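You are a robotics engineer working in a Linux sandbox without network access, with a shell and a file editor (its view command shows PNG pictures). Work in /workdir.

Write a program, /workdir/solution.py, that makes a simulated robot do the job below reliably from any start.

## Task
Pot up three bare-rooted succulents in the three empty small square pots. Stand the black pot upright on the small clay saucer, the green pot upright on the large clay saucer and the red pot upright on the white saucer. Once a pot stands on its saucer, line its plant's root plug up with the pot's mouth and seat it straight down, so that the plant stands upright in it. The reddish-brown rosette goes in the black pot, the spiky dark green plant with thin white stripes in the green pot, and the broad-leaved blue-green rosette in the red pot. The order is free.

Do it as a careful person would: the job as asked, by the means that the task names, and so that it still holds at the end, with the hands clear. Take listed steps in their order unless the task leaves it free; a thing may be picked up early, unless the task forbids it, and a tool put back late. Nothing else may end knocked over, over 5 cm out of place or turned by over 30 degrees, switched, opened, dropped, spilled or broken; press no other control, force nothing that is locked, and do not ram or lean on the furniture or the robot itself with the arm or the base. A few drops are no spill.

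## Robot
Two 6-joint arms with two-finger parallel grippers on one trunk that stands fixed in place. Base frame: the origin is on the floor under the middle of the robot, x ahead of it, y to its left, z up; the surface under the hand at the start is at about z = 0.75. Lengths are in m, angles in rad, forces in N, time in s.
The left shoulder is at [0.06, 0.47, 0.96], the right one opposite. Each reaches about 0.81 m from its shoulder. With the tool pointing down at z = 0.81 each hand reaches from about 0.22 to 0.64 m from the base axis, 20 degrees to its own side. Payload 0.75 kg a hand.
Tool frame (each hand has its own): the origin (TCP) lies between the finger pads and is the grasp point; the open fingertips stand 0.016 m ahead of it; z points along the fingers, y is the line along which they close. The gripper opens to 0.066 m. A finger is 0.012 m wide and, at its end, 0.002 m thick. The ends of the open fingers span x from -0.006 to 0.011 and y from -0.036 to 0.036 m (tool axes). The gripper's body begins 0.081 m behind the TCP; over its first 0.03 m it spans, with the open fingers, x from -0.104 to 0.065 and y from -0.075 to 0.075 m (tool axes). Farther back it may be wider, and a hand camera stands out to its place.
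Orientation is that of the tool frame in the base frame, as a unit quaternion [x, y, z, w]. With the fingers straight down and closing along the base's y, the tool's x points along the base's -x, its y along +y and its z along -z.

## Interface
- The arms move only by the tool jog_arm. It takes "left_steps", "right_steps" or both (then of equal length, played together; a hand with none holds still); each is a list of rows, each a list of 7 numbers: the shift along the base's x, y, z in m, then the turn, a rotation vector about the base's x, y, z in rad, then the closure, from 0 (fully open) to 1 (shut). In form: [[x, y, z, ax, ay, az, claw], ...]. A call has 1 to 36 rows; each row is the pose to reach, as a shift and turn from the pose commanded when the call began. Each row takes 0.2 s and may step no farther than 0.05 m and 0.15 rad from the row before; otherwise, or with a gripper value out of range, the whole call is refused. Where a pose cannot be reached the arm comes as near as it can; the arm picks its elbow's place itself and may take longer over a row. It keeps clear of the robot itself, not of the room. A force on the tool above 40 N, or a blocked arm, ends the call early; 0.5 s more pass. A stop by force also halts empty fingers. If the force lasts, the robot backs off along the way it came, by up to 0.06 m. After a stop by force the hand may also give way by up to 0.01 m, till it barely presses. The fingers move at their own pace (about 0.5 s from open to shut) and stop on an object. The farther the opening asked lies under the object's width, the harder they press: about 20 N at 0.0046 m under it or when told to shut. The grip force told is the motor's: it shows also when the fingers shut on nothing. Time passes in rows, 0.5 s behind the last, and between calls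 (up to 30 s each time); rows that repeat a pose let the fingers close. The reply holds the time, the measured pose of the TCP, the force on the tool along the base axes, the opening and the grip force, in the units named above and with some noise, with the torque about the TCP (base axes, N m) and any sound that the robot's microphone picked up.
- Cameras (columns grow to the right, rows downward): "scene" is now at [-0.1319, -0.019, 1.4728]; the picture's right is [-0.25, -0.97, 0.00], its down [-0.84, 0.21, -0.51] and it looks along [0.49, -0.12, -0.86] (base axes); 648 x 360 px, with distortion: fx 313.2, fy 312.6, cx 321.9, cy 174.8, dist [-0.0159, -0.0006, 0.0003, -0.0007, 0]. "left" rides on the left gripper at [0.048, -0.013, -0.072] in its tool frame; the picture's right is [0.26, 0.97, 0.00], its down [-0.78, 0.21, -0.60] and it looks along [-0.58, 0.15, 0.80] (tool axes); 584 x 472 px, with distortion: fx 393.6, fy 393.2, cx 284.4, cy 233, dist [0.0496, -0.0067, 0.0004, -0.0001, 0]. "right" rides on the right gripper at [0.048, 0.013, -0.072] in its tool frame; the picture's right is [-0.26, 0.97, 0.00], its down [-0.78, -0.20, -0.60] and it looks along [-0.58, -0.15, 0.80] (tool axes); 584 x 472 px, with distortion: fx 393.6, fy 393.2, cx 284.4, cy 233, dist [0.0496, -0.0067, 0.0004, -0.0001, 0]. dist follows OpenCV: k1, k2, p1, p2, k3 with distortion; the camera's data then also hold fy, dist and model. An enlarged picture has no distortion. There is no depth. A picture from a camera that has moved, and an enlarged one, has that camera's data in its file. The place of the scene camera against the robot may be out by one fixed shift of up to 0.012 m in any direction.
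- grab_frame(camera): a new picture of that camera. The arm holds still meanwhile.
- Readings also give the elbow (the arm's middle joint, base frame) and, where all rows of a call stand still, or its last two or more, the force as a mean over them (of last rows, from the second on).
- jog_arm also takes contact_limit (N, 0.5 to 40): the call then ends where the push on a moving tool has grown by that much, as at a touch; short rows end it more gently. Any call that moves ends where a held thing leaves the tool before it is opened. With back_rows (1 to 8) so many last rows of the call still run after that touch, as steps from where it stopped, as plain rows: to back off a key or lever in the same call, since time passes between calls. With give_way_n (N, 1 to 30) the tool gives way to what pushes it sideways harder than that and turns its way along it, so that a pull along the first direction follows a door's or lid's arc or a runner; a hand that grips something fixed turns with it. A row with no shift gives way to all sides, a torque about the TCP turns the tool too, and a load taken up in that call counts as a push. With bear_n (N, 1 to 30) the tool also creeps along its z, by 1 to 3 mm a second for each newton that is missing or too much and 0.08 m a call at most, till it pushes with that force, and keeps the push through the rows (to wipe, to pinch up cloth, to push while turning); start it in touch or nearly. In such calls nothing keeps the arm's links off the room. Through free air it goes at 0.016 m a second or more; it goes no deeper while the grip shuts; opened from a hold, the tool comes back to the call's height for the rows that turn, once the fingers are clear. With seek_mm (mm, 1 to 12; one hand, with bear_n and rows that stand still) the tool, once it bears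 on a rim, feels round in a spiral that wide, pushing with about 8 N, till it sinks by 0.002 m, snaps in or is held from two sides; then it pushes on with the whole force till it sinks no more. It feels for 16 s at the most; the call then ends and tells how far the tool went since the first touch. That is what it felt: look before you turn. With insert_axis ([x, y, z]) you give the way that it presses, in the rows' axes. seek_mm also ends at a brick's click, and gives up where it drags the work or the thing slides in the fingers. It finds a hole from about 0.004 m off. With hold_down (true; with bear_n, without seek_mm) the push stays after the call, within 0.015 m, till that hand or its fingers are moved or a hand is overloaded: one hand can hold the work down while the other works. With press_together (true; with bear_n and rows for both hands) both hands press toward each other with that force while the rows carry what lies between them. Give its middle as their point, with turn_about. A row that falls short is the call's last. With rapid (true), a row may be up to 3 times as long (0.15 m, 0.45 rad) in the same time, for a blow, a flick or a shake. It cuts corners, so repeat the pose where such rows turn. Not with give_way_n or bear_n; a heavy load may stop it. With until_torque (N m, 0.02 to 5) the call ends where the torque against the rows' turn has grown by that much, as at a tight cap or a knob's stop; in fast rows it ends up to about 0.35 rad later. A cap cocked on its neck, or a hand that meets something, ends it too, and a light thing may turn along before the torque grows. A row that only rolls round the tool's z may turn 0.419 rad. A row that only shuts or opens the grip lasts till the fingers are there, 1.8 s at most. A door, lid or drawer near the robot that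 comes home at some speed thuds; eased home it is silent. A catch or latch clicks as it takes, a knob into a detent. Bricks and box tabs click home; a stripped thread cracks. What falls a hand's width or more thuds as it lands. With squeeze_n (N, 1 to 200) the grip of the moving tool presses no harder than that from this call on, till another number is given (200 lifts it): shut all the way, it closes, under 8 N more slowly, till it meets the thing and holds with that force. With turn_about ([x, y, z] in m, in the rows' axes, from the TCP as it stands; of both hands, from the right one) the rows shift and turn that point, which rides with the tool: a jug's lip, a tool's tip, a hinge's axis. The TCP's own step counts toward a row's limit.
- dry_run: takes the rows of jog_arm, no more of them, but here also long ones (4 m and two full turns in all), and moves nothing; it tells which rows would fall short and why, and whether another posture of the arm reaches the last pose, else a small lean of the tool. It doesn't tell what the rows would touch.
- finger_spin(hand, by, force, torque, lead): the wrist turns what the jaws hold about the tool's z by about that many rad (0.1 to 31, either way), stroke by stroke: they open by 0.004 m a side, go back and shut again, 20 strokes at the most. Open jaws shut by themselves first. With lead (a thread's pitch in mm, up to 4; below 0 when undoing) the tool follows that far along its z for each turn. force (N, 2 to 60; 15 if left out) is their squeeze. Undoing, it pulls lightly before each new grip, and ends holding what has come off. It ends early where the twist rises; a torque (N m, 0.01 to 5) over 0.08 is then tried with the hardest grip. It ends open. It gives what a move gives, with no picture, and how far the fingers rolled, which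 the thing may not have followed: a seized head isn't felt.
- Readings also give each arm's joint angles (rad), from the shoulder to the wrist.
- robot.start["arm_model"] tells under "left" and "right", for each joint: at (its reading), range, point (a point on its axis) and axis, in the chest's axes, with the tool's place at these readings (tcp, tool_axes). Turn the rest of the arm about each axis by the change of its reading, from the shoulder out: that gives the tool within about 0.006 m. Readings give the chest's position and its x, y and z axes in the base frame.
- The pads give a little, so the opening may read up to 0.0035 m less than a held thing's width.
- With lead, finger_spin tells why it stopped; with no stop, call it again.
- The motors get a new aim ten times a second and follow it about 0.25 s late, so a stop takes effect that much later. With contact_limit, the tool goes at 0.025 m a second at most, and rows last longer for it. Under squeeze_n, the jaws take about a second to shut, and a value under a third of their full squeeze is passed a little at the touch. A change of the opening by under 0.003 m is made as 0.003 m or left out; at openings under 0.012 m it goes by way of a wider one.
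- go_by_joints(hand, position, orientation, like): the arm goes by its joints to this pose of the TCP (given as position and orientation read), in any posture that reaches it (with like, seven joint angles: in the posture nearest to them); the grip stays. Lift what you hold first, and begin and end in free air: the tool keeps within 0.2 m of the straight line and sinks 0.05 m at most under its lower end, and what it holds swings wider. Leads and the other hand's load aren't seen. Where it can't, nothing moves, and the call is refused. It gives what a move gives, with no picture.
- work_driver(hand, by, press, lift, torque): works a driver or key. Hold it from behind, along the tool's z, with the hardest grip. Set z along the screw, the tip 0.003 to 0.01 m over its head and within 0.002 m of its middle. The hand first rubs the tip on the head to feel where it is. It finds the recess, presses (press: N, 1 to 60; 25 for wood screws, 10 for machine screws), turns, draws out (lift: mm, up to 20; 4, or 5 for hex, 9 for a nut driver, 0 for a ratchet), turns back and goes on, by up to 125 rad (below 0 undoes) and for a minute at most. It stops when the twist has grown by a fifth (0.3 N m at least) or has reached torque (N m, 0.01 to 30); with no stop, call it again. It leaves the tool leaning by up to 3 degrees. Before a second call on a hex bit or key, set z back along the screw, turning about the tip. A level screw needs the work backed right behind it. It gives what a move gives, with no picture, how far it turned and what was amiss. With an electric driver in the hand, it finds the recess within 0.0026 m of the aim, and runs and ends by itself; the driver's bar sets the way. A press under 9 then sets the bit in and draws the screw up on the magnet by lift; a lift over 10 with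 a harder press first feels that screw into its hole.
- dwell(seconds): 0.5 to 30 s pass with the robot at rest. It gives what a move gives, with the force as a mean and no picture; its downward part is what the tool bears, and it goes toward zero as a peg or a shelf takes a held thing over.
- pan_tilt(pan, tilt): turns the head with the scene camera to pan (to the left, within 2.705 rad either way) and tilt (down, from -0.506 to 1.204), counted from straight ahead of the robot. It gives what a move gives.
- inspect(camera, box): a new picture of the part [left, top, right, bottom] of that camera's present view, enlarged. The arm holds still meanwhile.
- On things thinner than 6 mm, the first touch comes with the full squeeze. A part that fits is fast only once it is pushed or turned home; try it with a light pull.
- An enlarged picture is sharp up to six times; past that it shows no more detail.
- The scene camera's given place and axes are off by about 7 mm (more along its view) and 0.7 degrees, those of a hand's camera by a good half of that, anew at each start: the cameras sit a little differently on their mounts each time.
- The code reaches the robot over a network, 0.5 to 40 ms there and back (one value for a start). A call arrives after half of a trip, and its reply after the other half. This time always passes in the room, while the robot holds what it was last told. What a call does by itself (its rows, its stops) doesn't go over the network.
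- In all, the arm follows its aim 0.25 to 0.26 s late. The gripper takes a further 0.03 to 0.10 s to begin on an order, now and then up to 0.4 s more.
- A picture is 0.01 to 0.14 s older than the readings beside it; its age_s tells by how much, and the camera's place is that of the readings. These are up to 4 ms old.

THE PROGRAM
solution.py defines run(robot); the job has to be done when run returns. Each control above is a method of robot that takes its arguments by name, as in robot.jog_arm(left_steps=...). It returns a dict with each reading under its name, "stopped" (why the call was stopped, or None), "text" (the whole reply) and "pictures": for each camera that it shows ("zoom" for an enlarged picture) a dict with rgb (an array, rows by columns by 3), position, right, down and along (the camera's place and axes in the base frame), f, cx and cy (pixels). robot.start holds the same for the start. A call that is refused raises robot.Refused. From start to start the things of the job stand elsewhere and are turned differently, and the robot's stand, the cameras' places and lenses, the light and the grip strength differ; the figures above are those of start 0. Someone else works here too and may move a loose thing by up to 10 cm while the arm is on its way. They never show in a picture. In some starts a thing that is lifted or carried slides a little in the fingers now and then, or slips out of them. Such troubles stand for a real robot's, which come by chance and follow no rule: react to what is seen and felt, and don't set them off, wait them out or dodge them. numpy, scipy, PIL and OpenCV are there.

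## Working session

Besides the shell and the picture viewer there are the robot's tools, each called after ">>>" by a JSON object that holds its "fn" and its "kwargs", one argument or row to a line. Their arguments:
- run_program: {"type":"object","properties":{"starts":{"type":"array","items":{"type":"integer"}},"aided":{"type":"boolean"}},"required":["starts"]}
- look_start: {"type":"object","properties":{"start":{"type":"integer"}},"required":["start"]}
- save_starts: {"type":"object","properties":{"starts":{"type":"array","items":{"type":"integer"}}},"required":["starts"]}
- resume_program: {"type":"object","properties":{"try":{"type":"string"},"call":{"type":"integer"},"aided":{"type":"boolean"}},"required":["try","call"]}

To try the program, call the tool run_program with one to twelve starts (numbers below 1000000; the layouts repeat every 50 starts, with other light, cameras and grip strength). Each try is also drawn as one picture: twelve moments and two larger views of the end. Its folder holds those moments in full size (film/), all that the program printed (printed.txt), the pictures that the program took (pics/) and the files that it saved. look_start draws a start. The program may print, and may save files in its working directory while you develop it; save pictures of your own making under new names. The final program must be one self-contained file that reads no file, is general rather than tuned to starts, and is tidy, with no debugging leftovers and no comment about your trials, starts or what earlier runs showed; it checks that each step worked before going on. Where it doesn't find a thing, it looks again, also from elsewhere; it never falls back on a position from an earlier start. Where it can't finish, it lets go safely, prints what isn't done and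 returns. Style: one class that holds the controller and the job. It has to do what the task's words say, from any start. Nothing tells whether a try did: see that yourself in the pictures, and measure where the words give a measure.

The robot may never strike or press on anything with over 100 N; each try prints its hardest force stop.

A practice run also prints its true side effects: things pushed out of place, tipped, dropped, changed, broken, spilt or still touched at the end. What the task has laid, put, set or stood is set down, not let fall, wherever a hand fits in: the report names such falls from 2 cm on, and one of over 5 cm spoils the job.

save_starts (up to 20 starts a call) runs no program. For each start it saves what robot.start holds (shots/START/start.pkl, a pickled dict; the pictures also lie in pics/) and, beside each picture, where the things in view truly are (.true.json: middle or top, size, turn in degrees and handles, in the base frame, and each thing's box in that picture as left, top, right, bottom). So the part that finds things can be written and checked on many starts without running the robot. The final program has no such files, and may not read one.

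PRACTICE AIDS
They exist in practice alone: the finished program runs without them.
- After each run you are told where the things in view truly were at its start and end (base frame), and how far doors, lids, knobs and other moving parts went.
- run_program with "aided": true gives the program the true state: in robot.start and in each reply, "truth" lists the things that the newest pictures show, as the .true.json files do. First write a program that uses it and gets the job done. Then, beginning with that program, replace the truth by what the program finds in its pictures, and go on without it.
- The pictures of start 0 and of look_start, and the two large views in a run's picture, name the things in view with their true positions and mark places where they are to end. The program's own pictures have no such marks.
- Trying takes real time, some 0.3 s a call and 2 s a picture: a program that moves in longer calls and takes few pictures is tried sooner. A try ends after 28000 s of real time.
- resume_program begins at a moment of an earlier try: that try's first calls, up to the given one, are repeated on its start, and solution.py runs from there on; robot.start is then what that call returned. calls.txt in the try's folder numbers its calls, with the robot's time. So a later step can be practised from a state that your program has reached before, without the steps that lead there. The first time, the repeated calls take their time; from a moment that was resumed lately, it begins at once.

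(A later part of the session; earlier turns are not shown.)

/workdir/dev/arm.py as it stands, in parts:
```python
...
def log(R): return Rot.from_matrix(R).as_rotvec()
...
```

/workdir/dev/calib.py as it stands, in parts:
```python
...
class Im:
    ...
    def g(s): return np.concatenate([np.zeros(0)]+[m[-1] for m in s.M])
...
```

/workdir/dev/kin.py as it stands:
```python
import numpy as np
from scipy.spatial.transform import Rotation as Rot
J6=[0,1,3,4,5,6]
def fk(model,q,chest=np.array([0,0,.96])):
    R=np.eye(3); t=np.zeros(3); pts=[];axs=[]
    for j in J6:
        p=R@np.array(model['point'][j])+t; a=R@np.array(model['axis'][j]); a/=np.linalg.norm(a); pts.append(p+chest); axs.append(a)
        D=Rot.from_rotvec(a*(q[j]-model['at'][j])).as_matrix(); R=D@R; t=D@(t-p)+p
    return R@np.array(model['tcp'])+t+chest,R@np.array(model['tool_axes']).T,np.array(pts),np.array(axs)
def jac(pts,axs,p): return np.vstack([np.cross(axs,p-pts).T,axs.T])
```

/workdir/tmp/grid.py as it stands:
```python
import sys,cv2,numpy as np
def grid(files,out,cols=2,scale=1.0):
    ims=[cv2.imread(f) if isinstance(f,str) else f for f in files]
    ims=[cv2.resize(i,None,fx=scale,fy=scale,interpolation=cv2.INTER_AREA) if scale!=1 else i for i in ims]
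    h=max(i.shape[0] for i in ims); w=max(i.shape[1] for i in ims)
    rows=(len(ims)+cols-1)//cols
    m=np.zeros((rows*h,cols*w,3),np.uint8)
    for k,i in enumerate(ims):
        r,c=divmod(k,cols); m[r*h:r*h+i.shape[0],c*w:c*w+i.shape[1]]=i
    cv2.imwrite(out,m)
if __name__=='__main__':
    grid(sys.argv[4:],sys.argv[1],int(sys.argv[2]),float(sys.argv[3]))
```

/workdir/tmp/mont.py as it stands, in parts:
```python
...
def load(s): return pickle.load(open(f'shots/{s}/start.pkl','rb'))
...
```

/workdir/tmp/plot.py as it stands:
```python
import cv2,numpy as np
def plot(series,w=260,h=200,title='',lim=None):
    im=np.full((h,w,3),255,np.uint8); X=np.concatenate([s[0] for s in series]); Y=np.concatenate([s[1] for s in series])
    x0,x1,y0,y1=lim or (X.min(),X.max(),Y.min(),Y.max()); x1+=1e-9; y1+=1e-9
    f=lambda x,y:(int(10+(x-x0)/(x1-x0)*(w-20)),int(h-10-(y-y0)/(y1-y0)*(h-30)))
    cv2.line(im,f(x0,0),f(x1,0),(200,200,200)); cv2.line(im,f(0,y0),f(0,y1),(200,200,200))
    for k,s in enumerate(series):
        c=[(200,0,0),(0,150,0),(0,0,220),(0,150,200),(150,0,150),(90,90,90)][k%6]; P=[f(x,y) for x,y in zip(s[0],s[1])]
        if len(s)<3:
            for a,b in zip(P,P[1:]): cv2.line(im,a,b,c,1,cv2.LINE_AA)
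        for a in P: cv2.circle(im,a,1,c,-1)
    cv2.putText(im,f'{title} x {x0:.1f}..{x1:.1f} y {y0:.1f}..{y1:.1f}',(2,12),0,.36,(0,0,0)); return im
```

```bash
cd /workdir; python3 - <<'E'
import sys; sys.path[:0]=['dev','tmp']
import pickle,numpy as np
from kin import *
from plot import plot; from grid import grid
np.set_printoptions(precision=1,suppress=True,linewidth=200)
D,M,S0=pickle.load(open('runs/011_start1/hyst.pkl','rb'))
print(S0['left_position'],S0['left_orientation'],S0['right_position'],S0['right_orientation'],M['left']['tcp'],M['right']['tcp'])
for d in D[:8]+D[66:72]:
    r=d[4]; print(r['time_s'],r['left_position'],r['left_orientation'],r['left_joint angles'],r['left_wrist_force'])
ims=[]
for mode in (0,1):
  for h in ('left','right'):
    keys=list(dict.fromkeys(d[1] for d in D if d[0]==h))
    for j in range(6):
        S=[]
        for k in keys:
            E=[d for d in D if d[0]==h and d[1]==k]; c=np.array([e[2][j] for e in E]); m=np.array([e[4][h+'_joint angles'][J6[j]] for e in E])
            if mode==0: S.append(((c-c[0])*1e3,(c-m)*1e3))
            else:
                t=[]
                for e in E:
                    p,R,pts,axs=fk(M[h],e[4][h+'_joint angles']); t.append((jac(pts,axs,p).T@np.r_[e[4][h+'_wrist_force'],e[4][h+'_wrist_torque']])[j])
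                S.append(((c-m)*1e3,np.array(t),0))
        ims.append(plot(S,title=f'{h[0]}{j}'))
grid(ims,'tmp/g.png',6,1)
E
```

```text
[0.343, 0.0886, 1.0223] [0.0, 1.0, 0.006, -0.004] [0.3842, -0.3091, 1.0977] [-0.001, 1.0, -0.003, -0.004] [0.343, 0.0887, 0.0622] [0.3842, -0.309, 0.1375]
11.9 [0.2945, 0.3235, 0.9194] [0.008, 0.989, -0.001, 0.149] [0.691, -0.291, 0.0, 2.402, -0.255, 0.813, 0.831] [1.3, -0.5, 7.8]
12.6 [0.2943, 0.3235, 0.9192] [0.008, 0.989, 0.0, 0.148] [0.691, -0.291, 0.0, 2.402, -0.257, 0.813, 0.831] [2.1, 0.2, 7.5]
13.3 [0.2942, 0.3238, 0.9188] [0.008, 0.989, 0.0, 0.148] [0.691, -0.29, 0.0, 2.402, -0.257, 0.813, 0.831] [1.0, -0.3, 6.3]
14.1 [0.2941, 0.3239, 0.9187] [0.008, 0.989, 0.0, 0.148] [0.693, -0.29, 0.0, 2.403, -0.257, 0.813, 0.833] [0.7, 0.0, 7.0]
14.8 [0.294, 0.3239, 0.9185] [0.008, 0.989, 0.0, 0.148] [0.693, -0.29, 0.0, 2.403, -0.257, 0.813, 0.833] [0.7, -0.3, 6.3]
15.5 [0.2939, 0.324, 0.9183] [0.008, 0.989, 0.0, 0.148] [0.693, -0.29, 0.0, 2.403, -0.257, 0.813, 0.833] [-0.2, 0.8, 5.2]
16.3 [0.2936, 0.3233, 0.9173] [0.007, 0.989, 0.002, 0.148] [0.698, -0.284, 0.0, 2.403, -0.264, 0.813, 0.843] [2.9, 0.1, 5.7]
17.0 [0.2928, 0.3239, 0.9158] [0.007, 0.989, 0.005, 0.144] [0.698, -0.281, 0.0, 2.405, -0.264, 0.817, 0.845] [2.2, 0.0, 5.0]
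60.6 [0.2832, 0.328, 0.9044] [0.004, 0.992, 0.018, 0.123] [0.707, -0.26, 0.0, 2.421, -0.253, 0.831, 0.857] [1.5, 0.9, 4.8]
64.9 [0.3995, 0.1488, 0.9103] [0.245, 0.959, -0.037, 0.14] [0.792, 0.286, 0.0, 1.73, -0.106, 0.85, 0.351] [-11.8, 11.8, -0.6]
65.6 [0.3996, 0.1486, 0.9105] [0.245, 0.959, -0.037, 0.14] [0.792, 0.286, 0.0, 1.73, -0.106, 0.852, 0.351] [-10.8, 11.7, -1.3]
66.3 [0.3997, 0.1482, 0.9105] [0.245, 0.959, -0.037, 0.14] [0.792, 0.286, 0.0, 1.728, -0.106, 0.852, 0.351] [-9.0, 10.1, -1.0]
67.1 [0.3998, 0.1481, 0.9106] [0.245, 0.959, -0.037, 0.14] [0.792, 0.288, 0.0, 1.728, -0.106, 0.852, 0.351] [-8.8, 9.8, -0.7]
67.8 [0.3998, 0.1479, 0.9107] [0.245, 0.959, -0.037, 0.14] [0.792, 0.288, 0.0, 1.728, -0.106, 0.852, 0.351] [-8.9, 8.6, -1.3]
```

View /workdir/tmp/g.png

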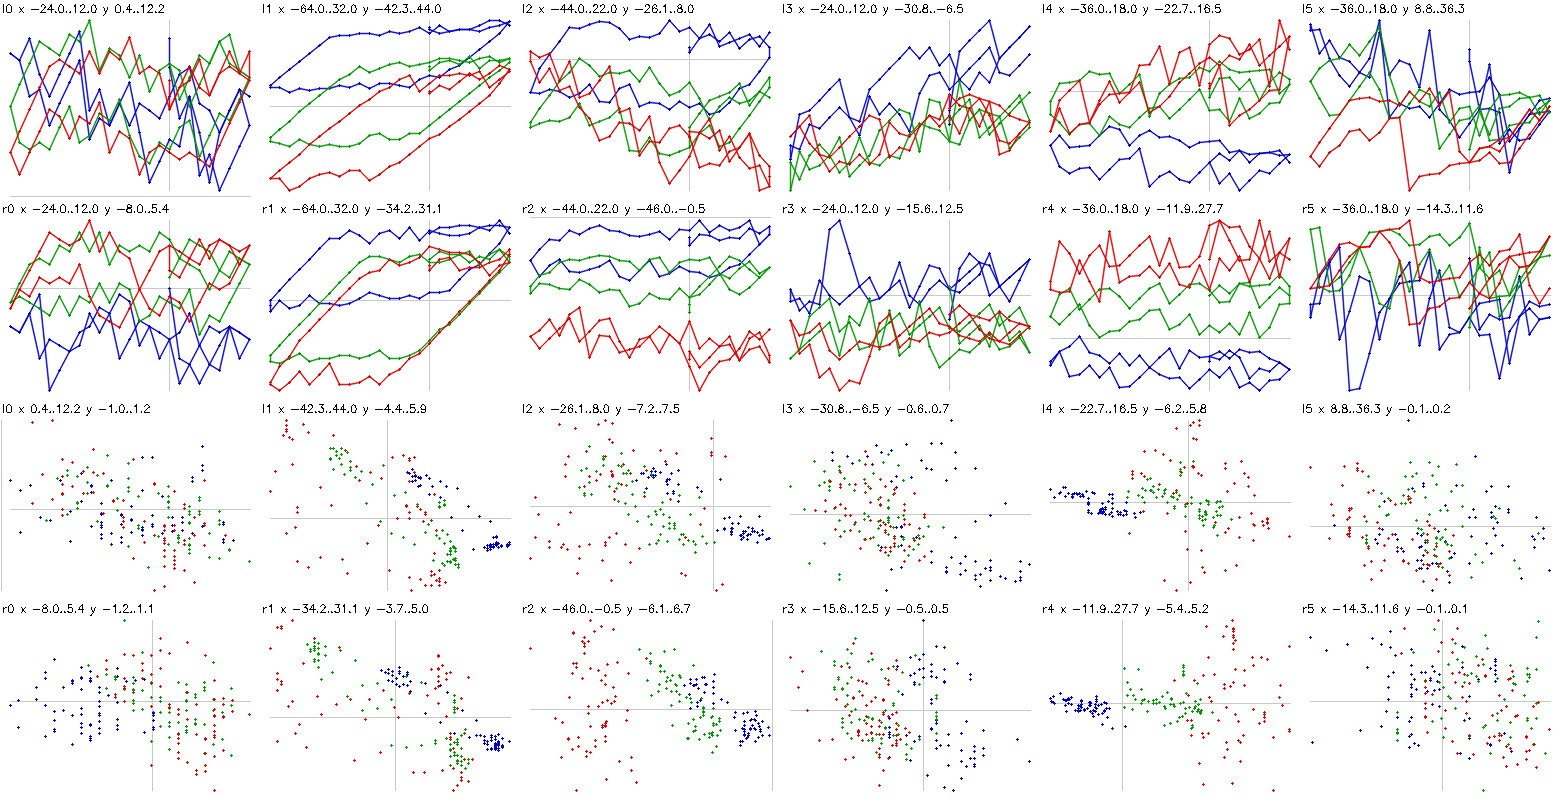

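```bash
cd /workdir; python3 - <<'E'
import sys; sys.path[:0]=['dev','tmp']
import pickle,numpy as np,cv2
from grid import grid
np.set_printoptions(precision=4,suppress=True,linewidth=200)
L=pickle.load(open('runs/006_start4/log.pkl','rb'))['log']
for i in (0,1,2,3,10):
    p=L[i]['pic']; print(L[i]['tag'],{k:v for k,v in p.items() if k!='rgb'},p['rgb'].shape)
ims=[]
for s in (0,4,7,9):
    L=pickle.load(open(f'runs/006_start{s}/log.pkl','rb'))['log']
    ims+=[L[i]['pic']['rgb'][...,::-1] for i in (0,1,2)]
grid(ims,'tmp/g.png',3,.8)
E
python3 dev/armfit.py | head -32
```

```text
full {'position': array([-0.1212, -0.    ,  1.4816]), 'right': array([ 0.0001, -1.    ,  0.    ]), 'down': array([-0.8023,  0.    , -0.5969]), 'along': array([ 0.5969,  0.    , -0.8023]), 'f': 239.8, 'cx': 321.9, 'cy': 174.8, 'fy': 239.3, 'dist': array([-0.0159, -0.0006,  0.0003, -0.0007,  0.    ]), 'model': 'radial', 'age_s': 0.027} (360, 648, 3)
tile {'position': array([-0.1212, -0.    ,  1.4816]), 'right': array([ 0.0001, -1.    ,  0.    ]), 'down': array([-0.8023, -0.0001, -0.5969]), 'along': array([ 0.5969,  0.    , -0.8023]), 'f': 707.2, 'cx': 634.3, 'cy': 194.1, 'age_s': 0.041} (359, 648, 3)
tile {'position': array([-0.1212, -0.    ,  1.4816]), 'right': array([ 0.0001, -1.    ,  0.    ]), 'down': array([-0.8023, -0.0001, -0.5969]), 'along': array([ 0.5969,  0.0001, -0.8023]), 'f': 705.1, 'cx': 6.6, 'cy': 194.1, 'age_s': 0.038} (359, 648, 3)
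red houseleek nursery pot {'position': array([-0.1212, -0.    ,  1.4816]), 'right': array([ 0.0001, -1.    ,  0.    ]), 'down': array([-0.8023, -0.0001, -0.5969]), 'along': array([ 0.5969,  0.0001, -0.8023]), 'f': 1429.8, 'cx': 460.6, 'cy': 10.9, 'age_s': 0.014} (359, 648, 3)
blue echeveria {'position': array([ 0.1746, -0.2141,  0.9776]), 'right': array([-0.0038,  0.9999, -0.0132]), 'down': array([0.8041, 0.0109, 0.5944]), 'along': array([ 0.5945, -0.0083, -0.804 ]), 'f': 393.6, 'cx': 284.4, 'cy': 233.0, 'fy': 393.2, 'dist': array([ 0.0496, -0.0067,  0.0004, -0.0001,  0.    ]), 'model': 'radial', 'age_s': 0.036} (472, 584, 3)
fk err [0.78 0.72 0.85] 141
chi2 mean 24.883988678274658 median 9.683989367870911 glob []
chi2 mean 24.653175233125808 median 10.118197650828415 glob [   0.      0.02   -1.73 -292.93 -103.09    5.54]
('runs/006_start0', 'left') [ 0.13 -0.92  0.51  0.8  -0.85  1.53] [ 1.13 -1.08  3.76] [-0.18 -0.56 -0.06]
('runs/006_start0', 'right') [-0.69  0.14 -0.42  1.11  3.47 -2.08] [-6.6   2.48  0.16] [ 0.5   0.34 -0.12]
('runs/006_start1', 'left') [ 0.72 -0.43  0.07 -1.66  0.17 -0.4 ] [ 2.87 -0.19  0.29] [-0.17  0.42  0.01]
('runs/006_start1', 'right') [-0.5   0.05 -0.08  1.03  0.88  0.15] [-3.    2.35  5.04] [ 0.28 -0.1  -0.03]
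('runs/006_start10', 'left') [ 0.71 -0.06  0.23 -1.88 -0.88  1.48] [-4.99 -2.1   0.98] [ 0.38  0.62 -0.01]
('runs/006_start10', 'right') [ 0.48  1.05 -0.98 -4.58  1.32 -1.04] [2.76 0.77 7.47] [-0.28 -1.36 -0.05]
('runs/006_start11', 'left') [ 0.58  0.63 -1.45 -3.3   2.77  1.44] [ 2.33 -2.05  1.62] [ 0.03  0.93 -0.03]
('runs/006_start11', 'right') [ 0.1  -1.07  1.43  3.57  0.01  1.87] [ 2.03 -6.98 -0.59] [0.13 0.06 0.16]
('runs/006_start2', 'left') [-0.81  1.51 -2.44 -0.64  4.4  -1.44] [  1.79  -4.17 -10.53] [ 0.42 -0.02  0.1 ]
('runs/006_start2', 'right') [ 0.49 -0.18  0.49 -1.35 -0.83  0.09] [-1.72  0.83  9.71] [ 0.39 -0.24 -0.01]
('runs/006_start3', 'left') [-0.43  0.18  0.08  0.45  0.91  0.11] [ 0.39 -0.16  3.77] [-0.15  0.06 -0.01]
('runs/006_start3', 'right') [-0.02  0.27  0.76 -0.33  0.14  0.35] [-4.12  2.61 -6.12] [ 0.22  0.18 -0.03]
('runs/006_start4', 'left') [-0.66 -0.34  0.81  2.54 -0.37  0.08] [ 6.61  1.32 -4.2 ] [ 0.11 -0.35 -0.03]
('runs/006_start4', 'right') [-0.7  -0.17 -0.25 -0.26  2.59 -0.73] [ 0.38  0.17 -0.54] [ 0.11  0.47 -0.03]
('runs/006_start5', 'left') [ 0.26  0.12  0.18 -1.27 -0.05  3.45] [ 2.91  2.96 -1.17] [-0.32  0.66 -0.18]
('runs/006_start5', 'right') [ 1.84  0.74 -0.7  -5.43  0.07  2.46] [ 1.64  5.29 -0.68] [ 0.25 -0.23  0.04]
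('runs/006_start6', 'left') [-0.98 -0.43 -0.24  5.17 -0.09 -0.4 ] [ 2.76  4.14 -0.35] [ 0.9   0.44 -0.02]
('runs/006_start6', 'right') [-0.74 -0.11 -0.02  2.47  0.06  1.29] [-5.02  0.45  3.4 ] [-0.25 -0.34  0.03]
('runs/006_start7', 'left') [ 0.74  0.77  0.89 -2.74 -1.02 -0.48] [-0.88 -6.88  0.43] [-0.08  0.33  0.1 ]
('runs/006_start7', 'right') [ 0.06  0.06 -0.12 -0.68  0.44  0.67] [-1.63  1.81 -6.25] [0.05 0.21 0.01]
('runs/006_start8', 'left') [ 0.35 -0.26 -0.32 -2.2   2.03 -1.4 ] [-5.35 -3.45  5.55] [-0.11  0.47  0.12]
('runs/006_start8', 'right') [ 1.08  0.68 -1.07 -3.17  1.28  3.81] [0.06 2.76 4.1 ] [ 0.05 -0.07  0.12]
('runs/006_start9', 'left') [-0.9  -0.77  0.38  1.9   1.11  4.6 ] [ 2.38 -1.24  0.85] [ 0.02 -0.15 -0.16]
('runs/006_start9', 'right') [ 0.04 -0.34 -0.26 -0.35  1.2   2.81] [2.02 0.97 1.36] [-0.37  0.3   0.11]
right [-1.54 -2.57  0.31 -0.32 -0.26 -0.08] [1.06 0.92 1.5  0.15 0.24 0.13] [ 0.12 -0.51  0.66 -0.42 -0.    0.35]
right [ 0.38 -4.52  5.47  0.68  0.44  0.57] [1.05 1.38 1.24 0.21 0.23 0.17] [-0.62 -1.07  0.48  0.75  0.21 -1.51]
right [ 0.32 -1.08  0.74 -0.08  0.09  0.06] [2.45 2.13 3.3  0.32 0.69 0.2 ] [-0.14 -0.12  0.02  0.03  0.21 -0.21]
right [ 2.19  0.07 -2.68  0.33 -0.21  0.04] [0.81 1.64 1.1  0.43 0.16 0.19] [-0.28  0.6   0.09  0.31 -0.97 -0.45]
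right [ 2.38 -6.5   0.69  2.1   0.37 -2.09] [9.96 8.12 2.6  1.5  2.01 2.52] [-1.83  0.06 -0.13  2.28  0.03 -0.52]
```

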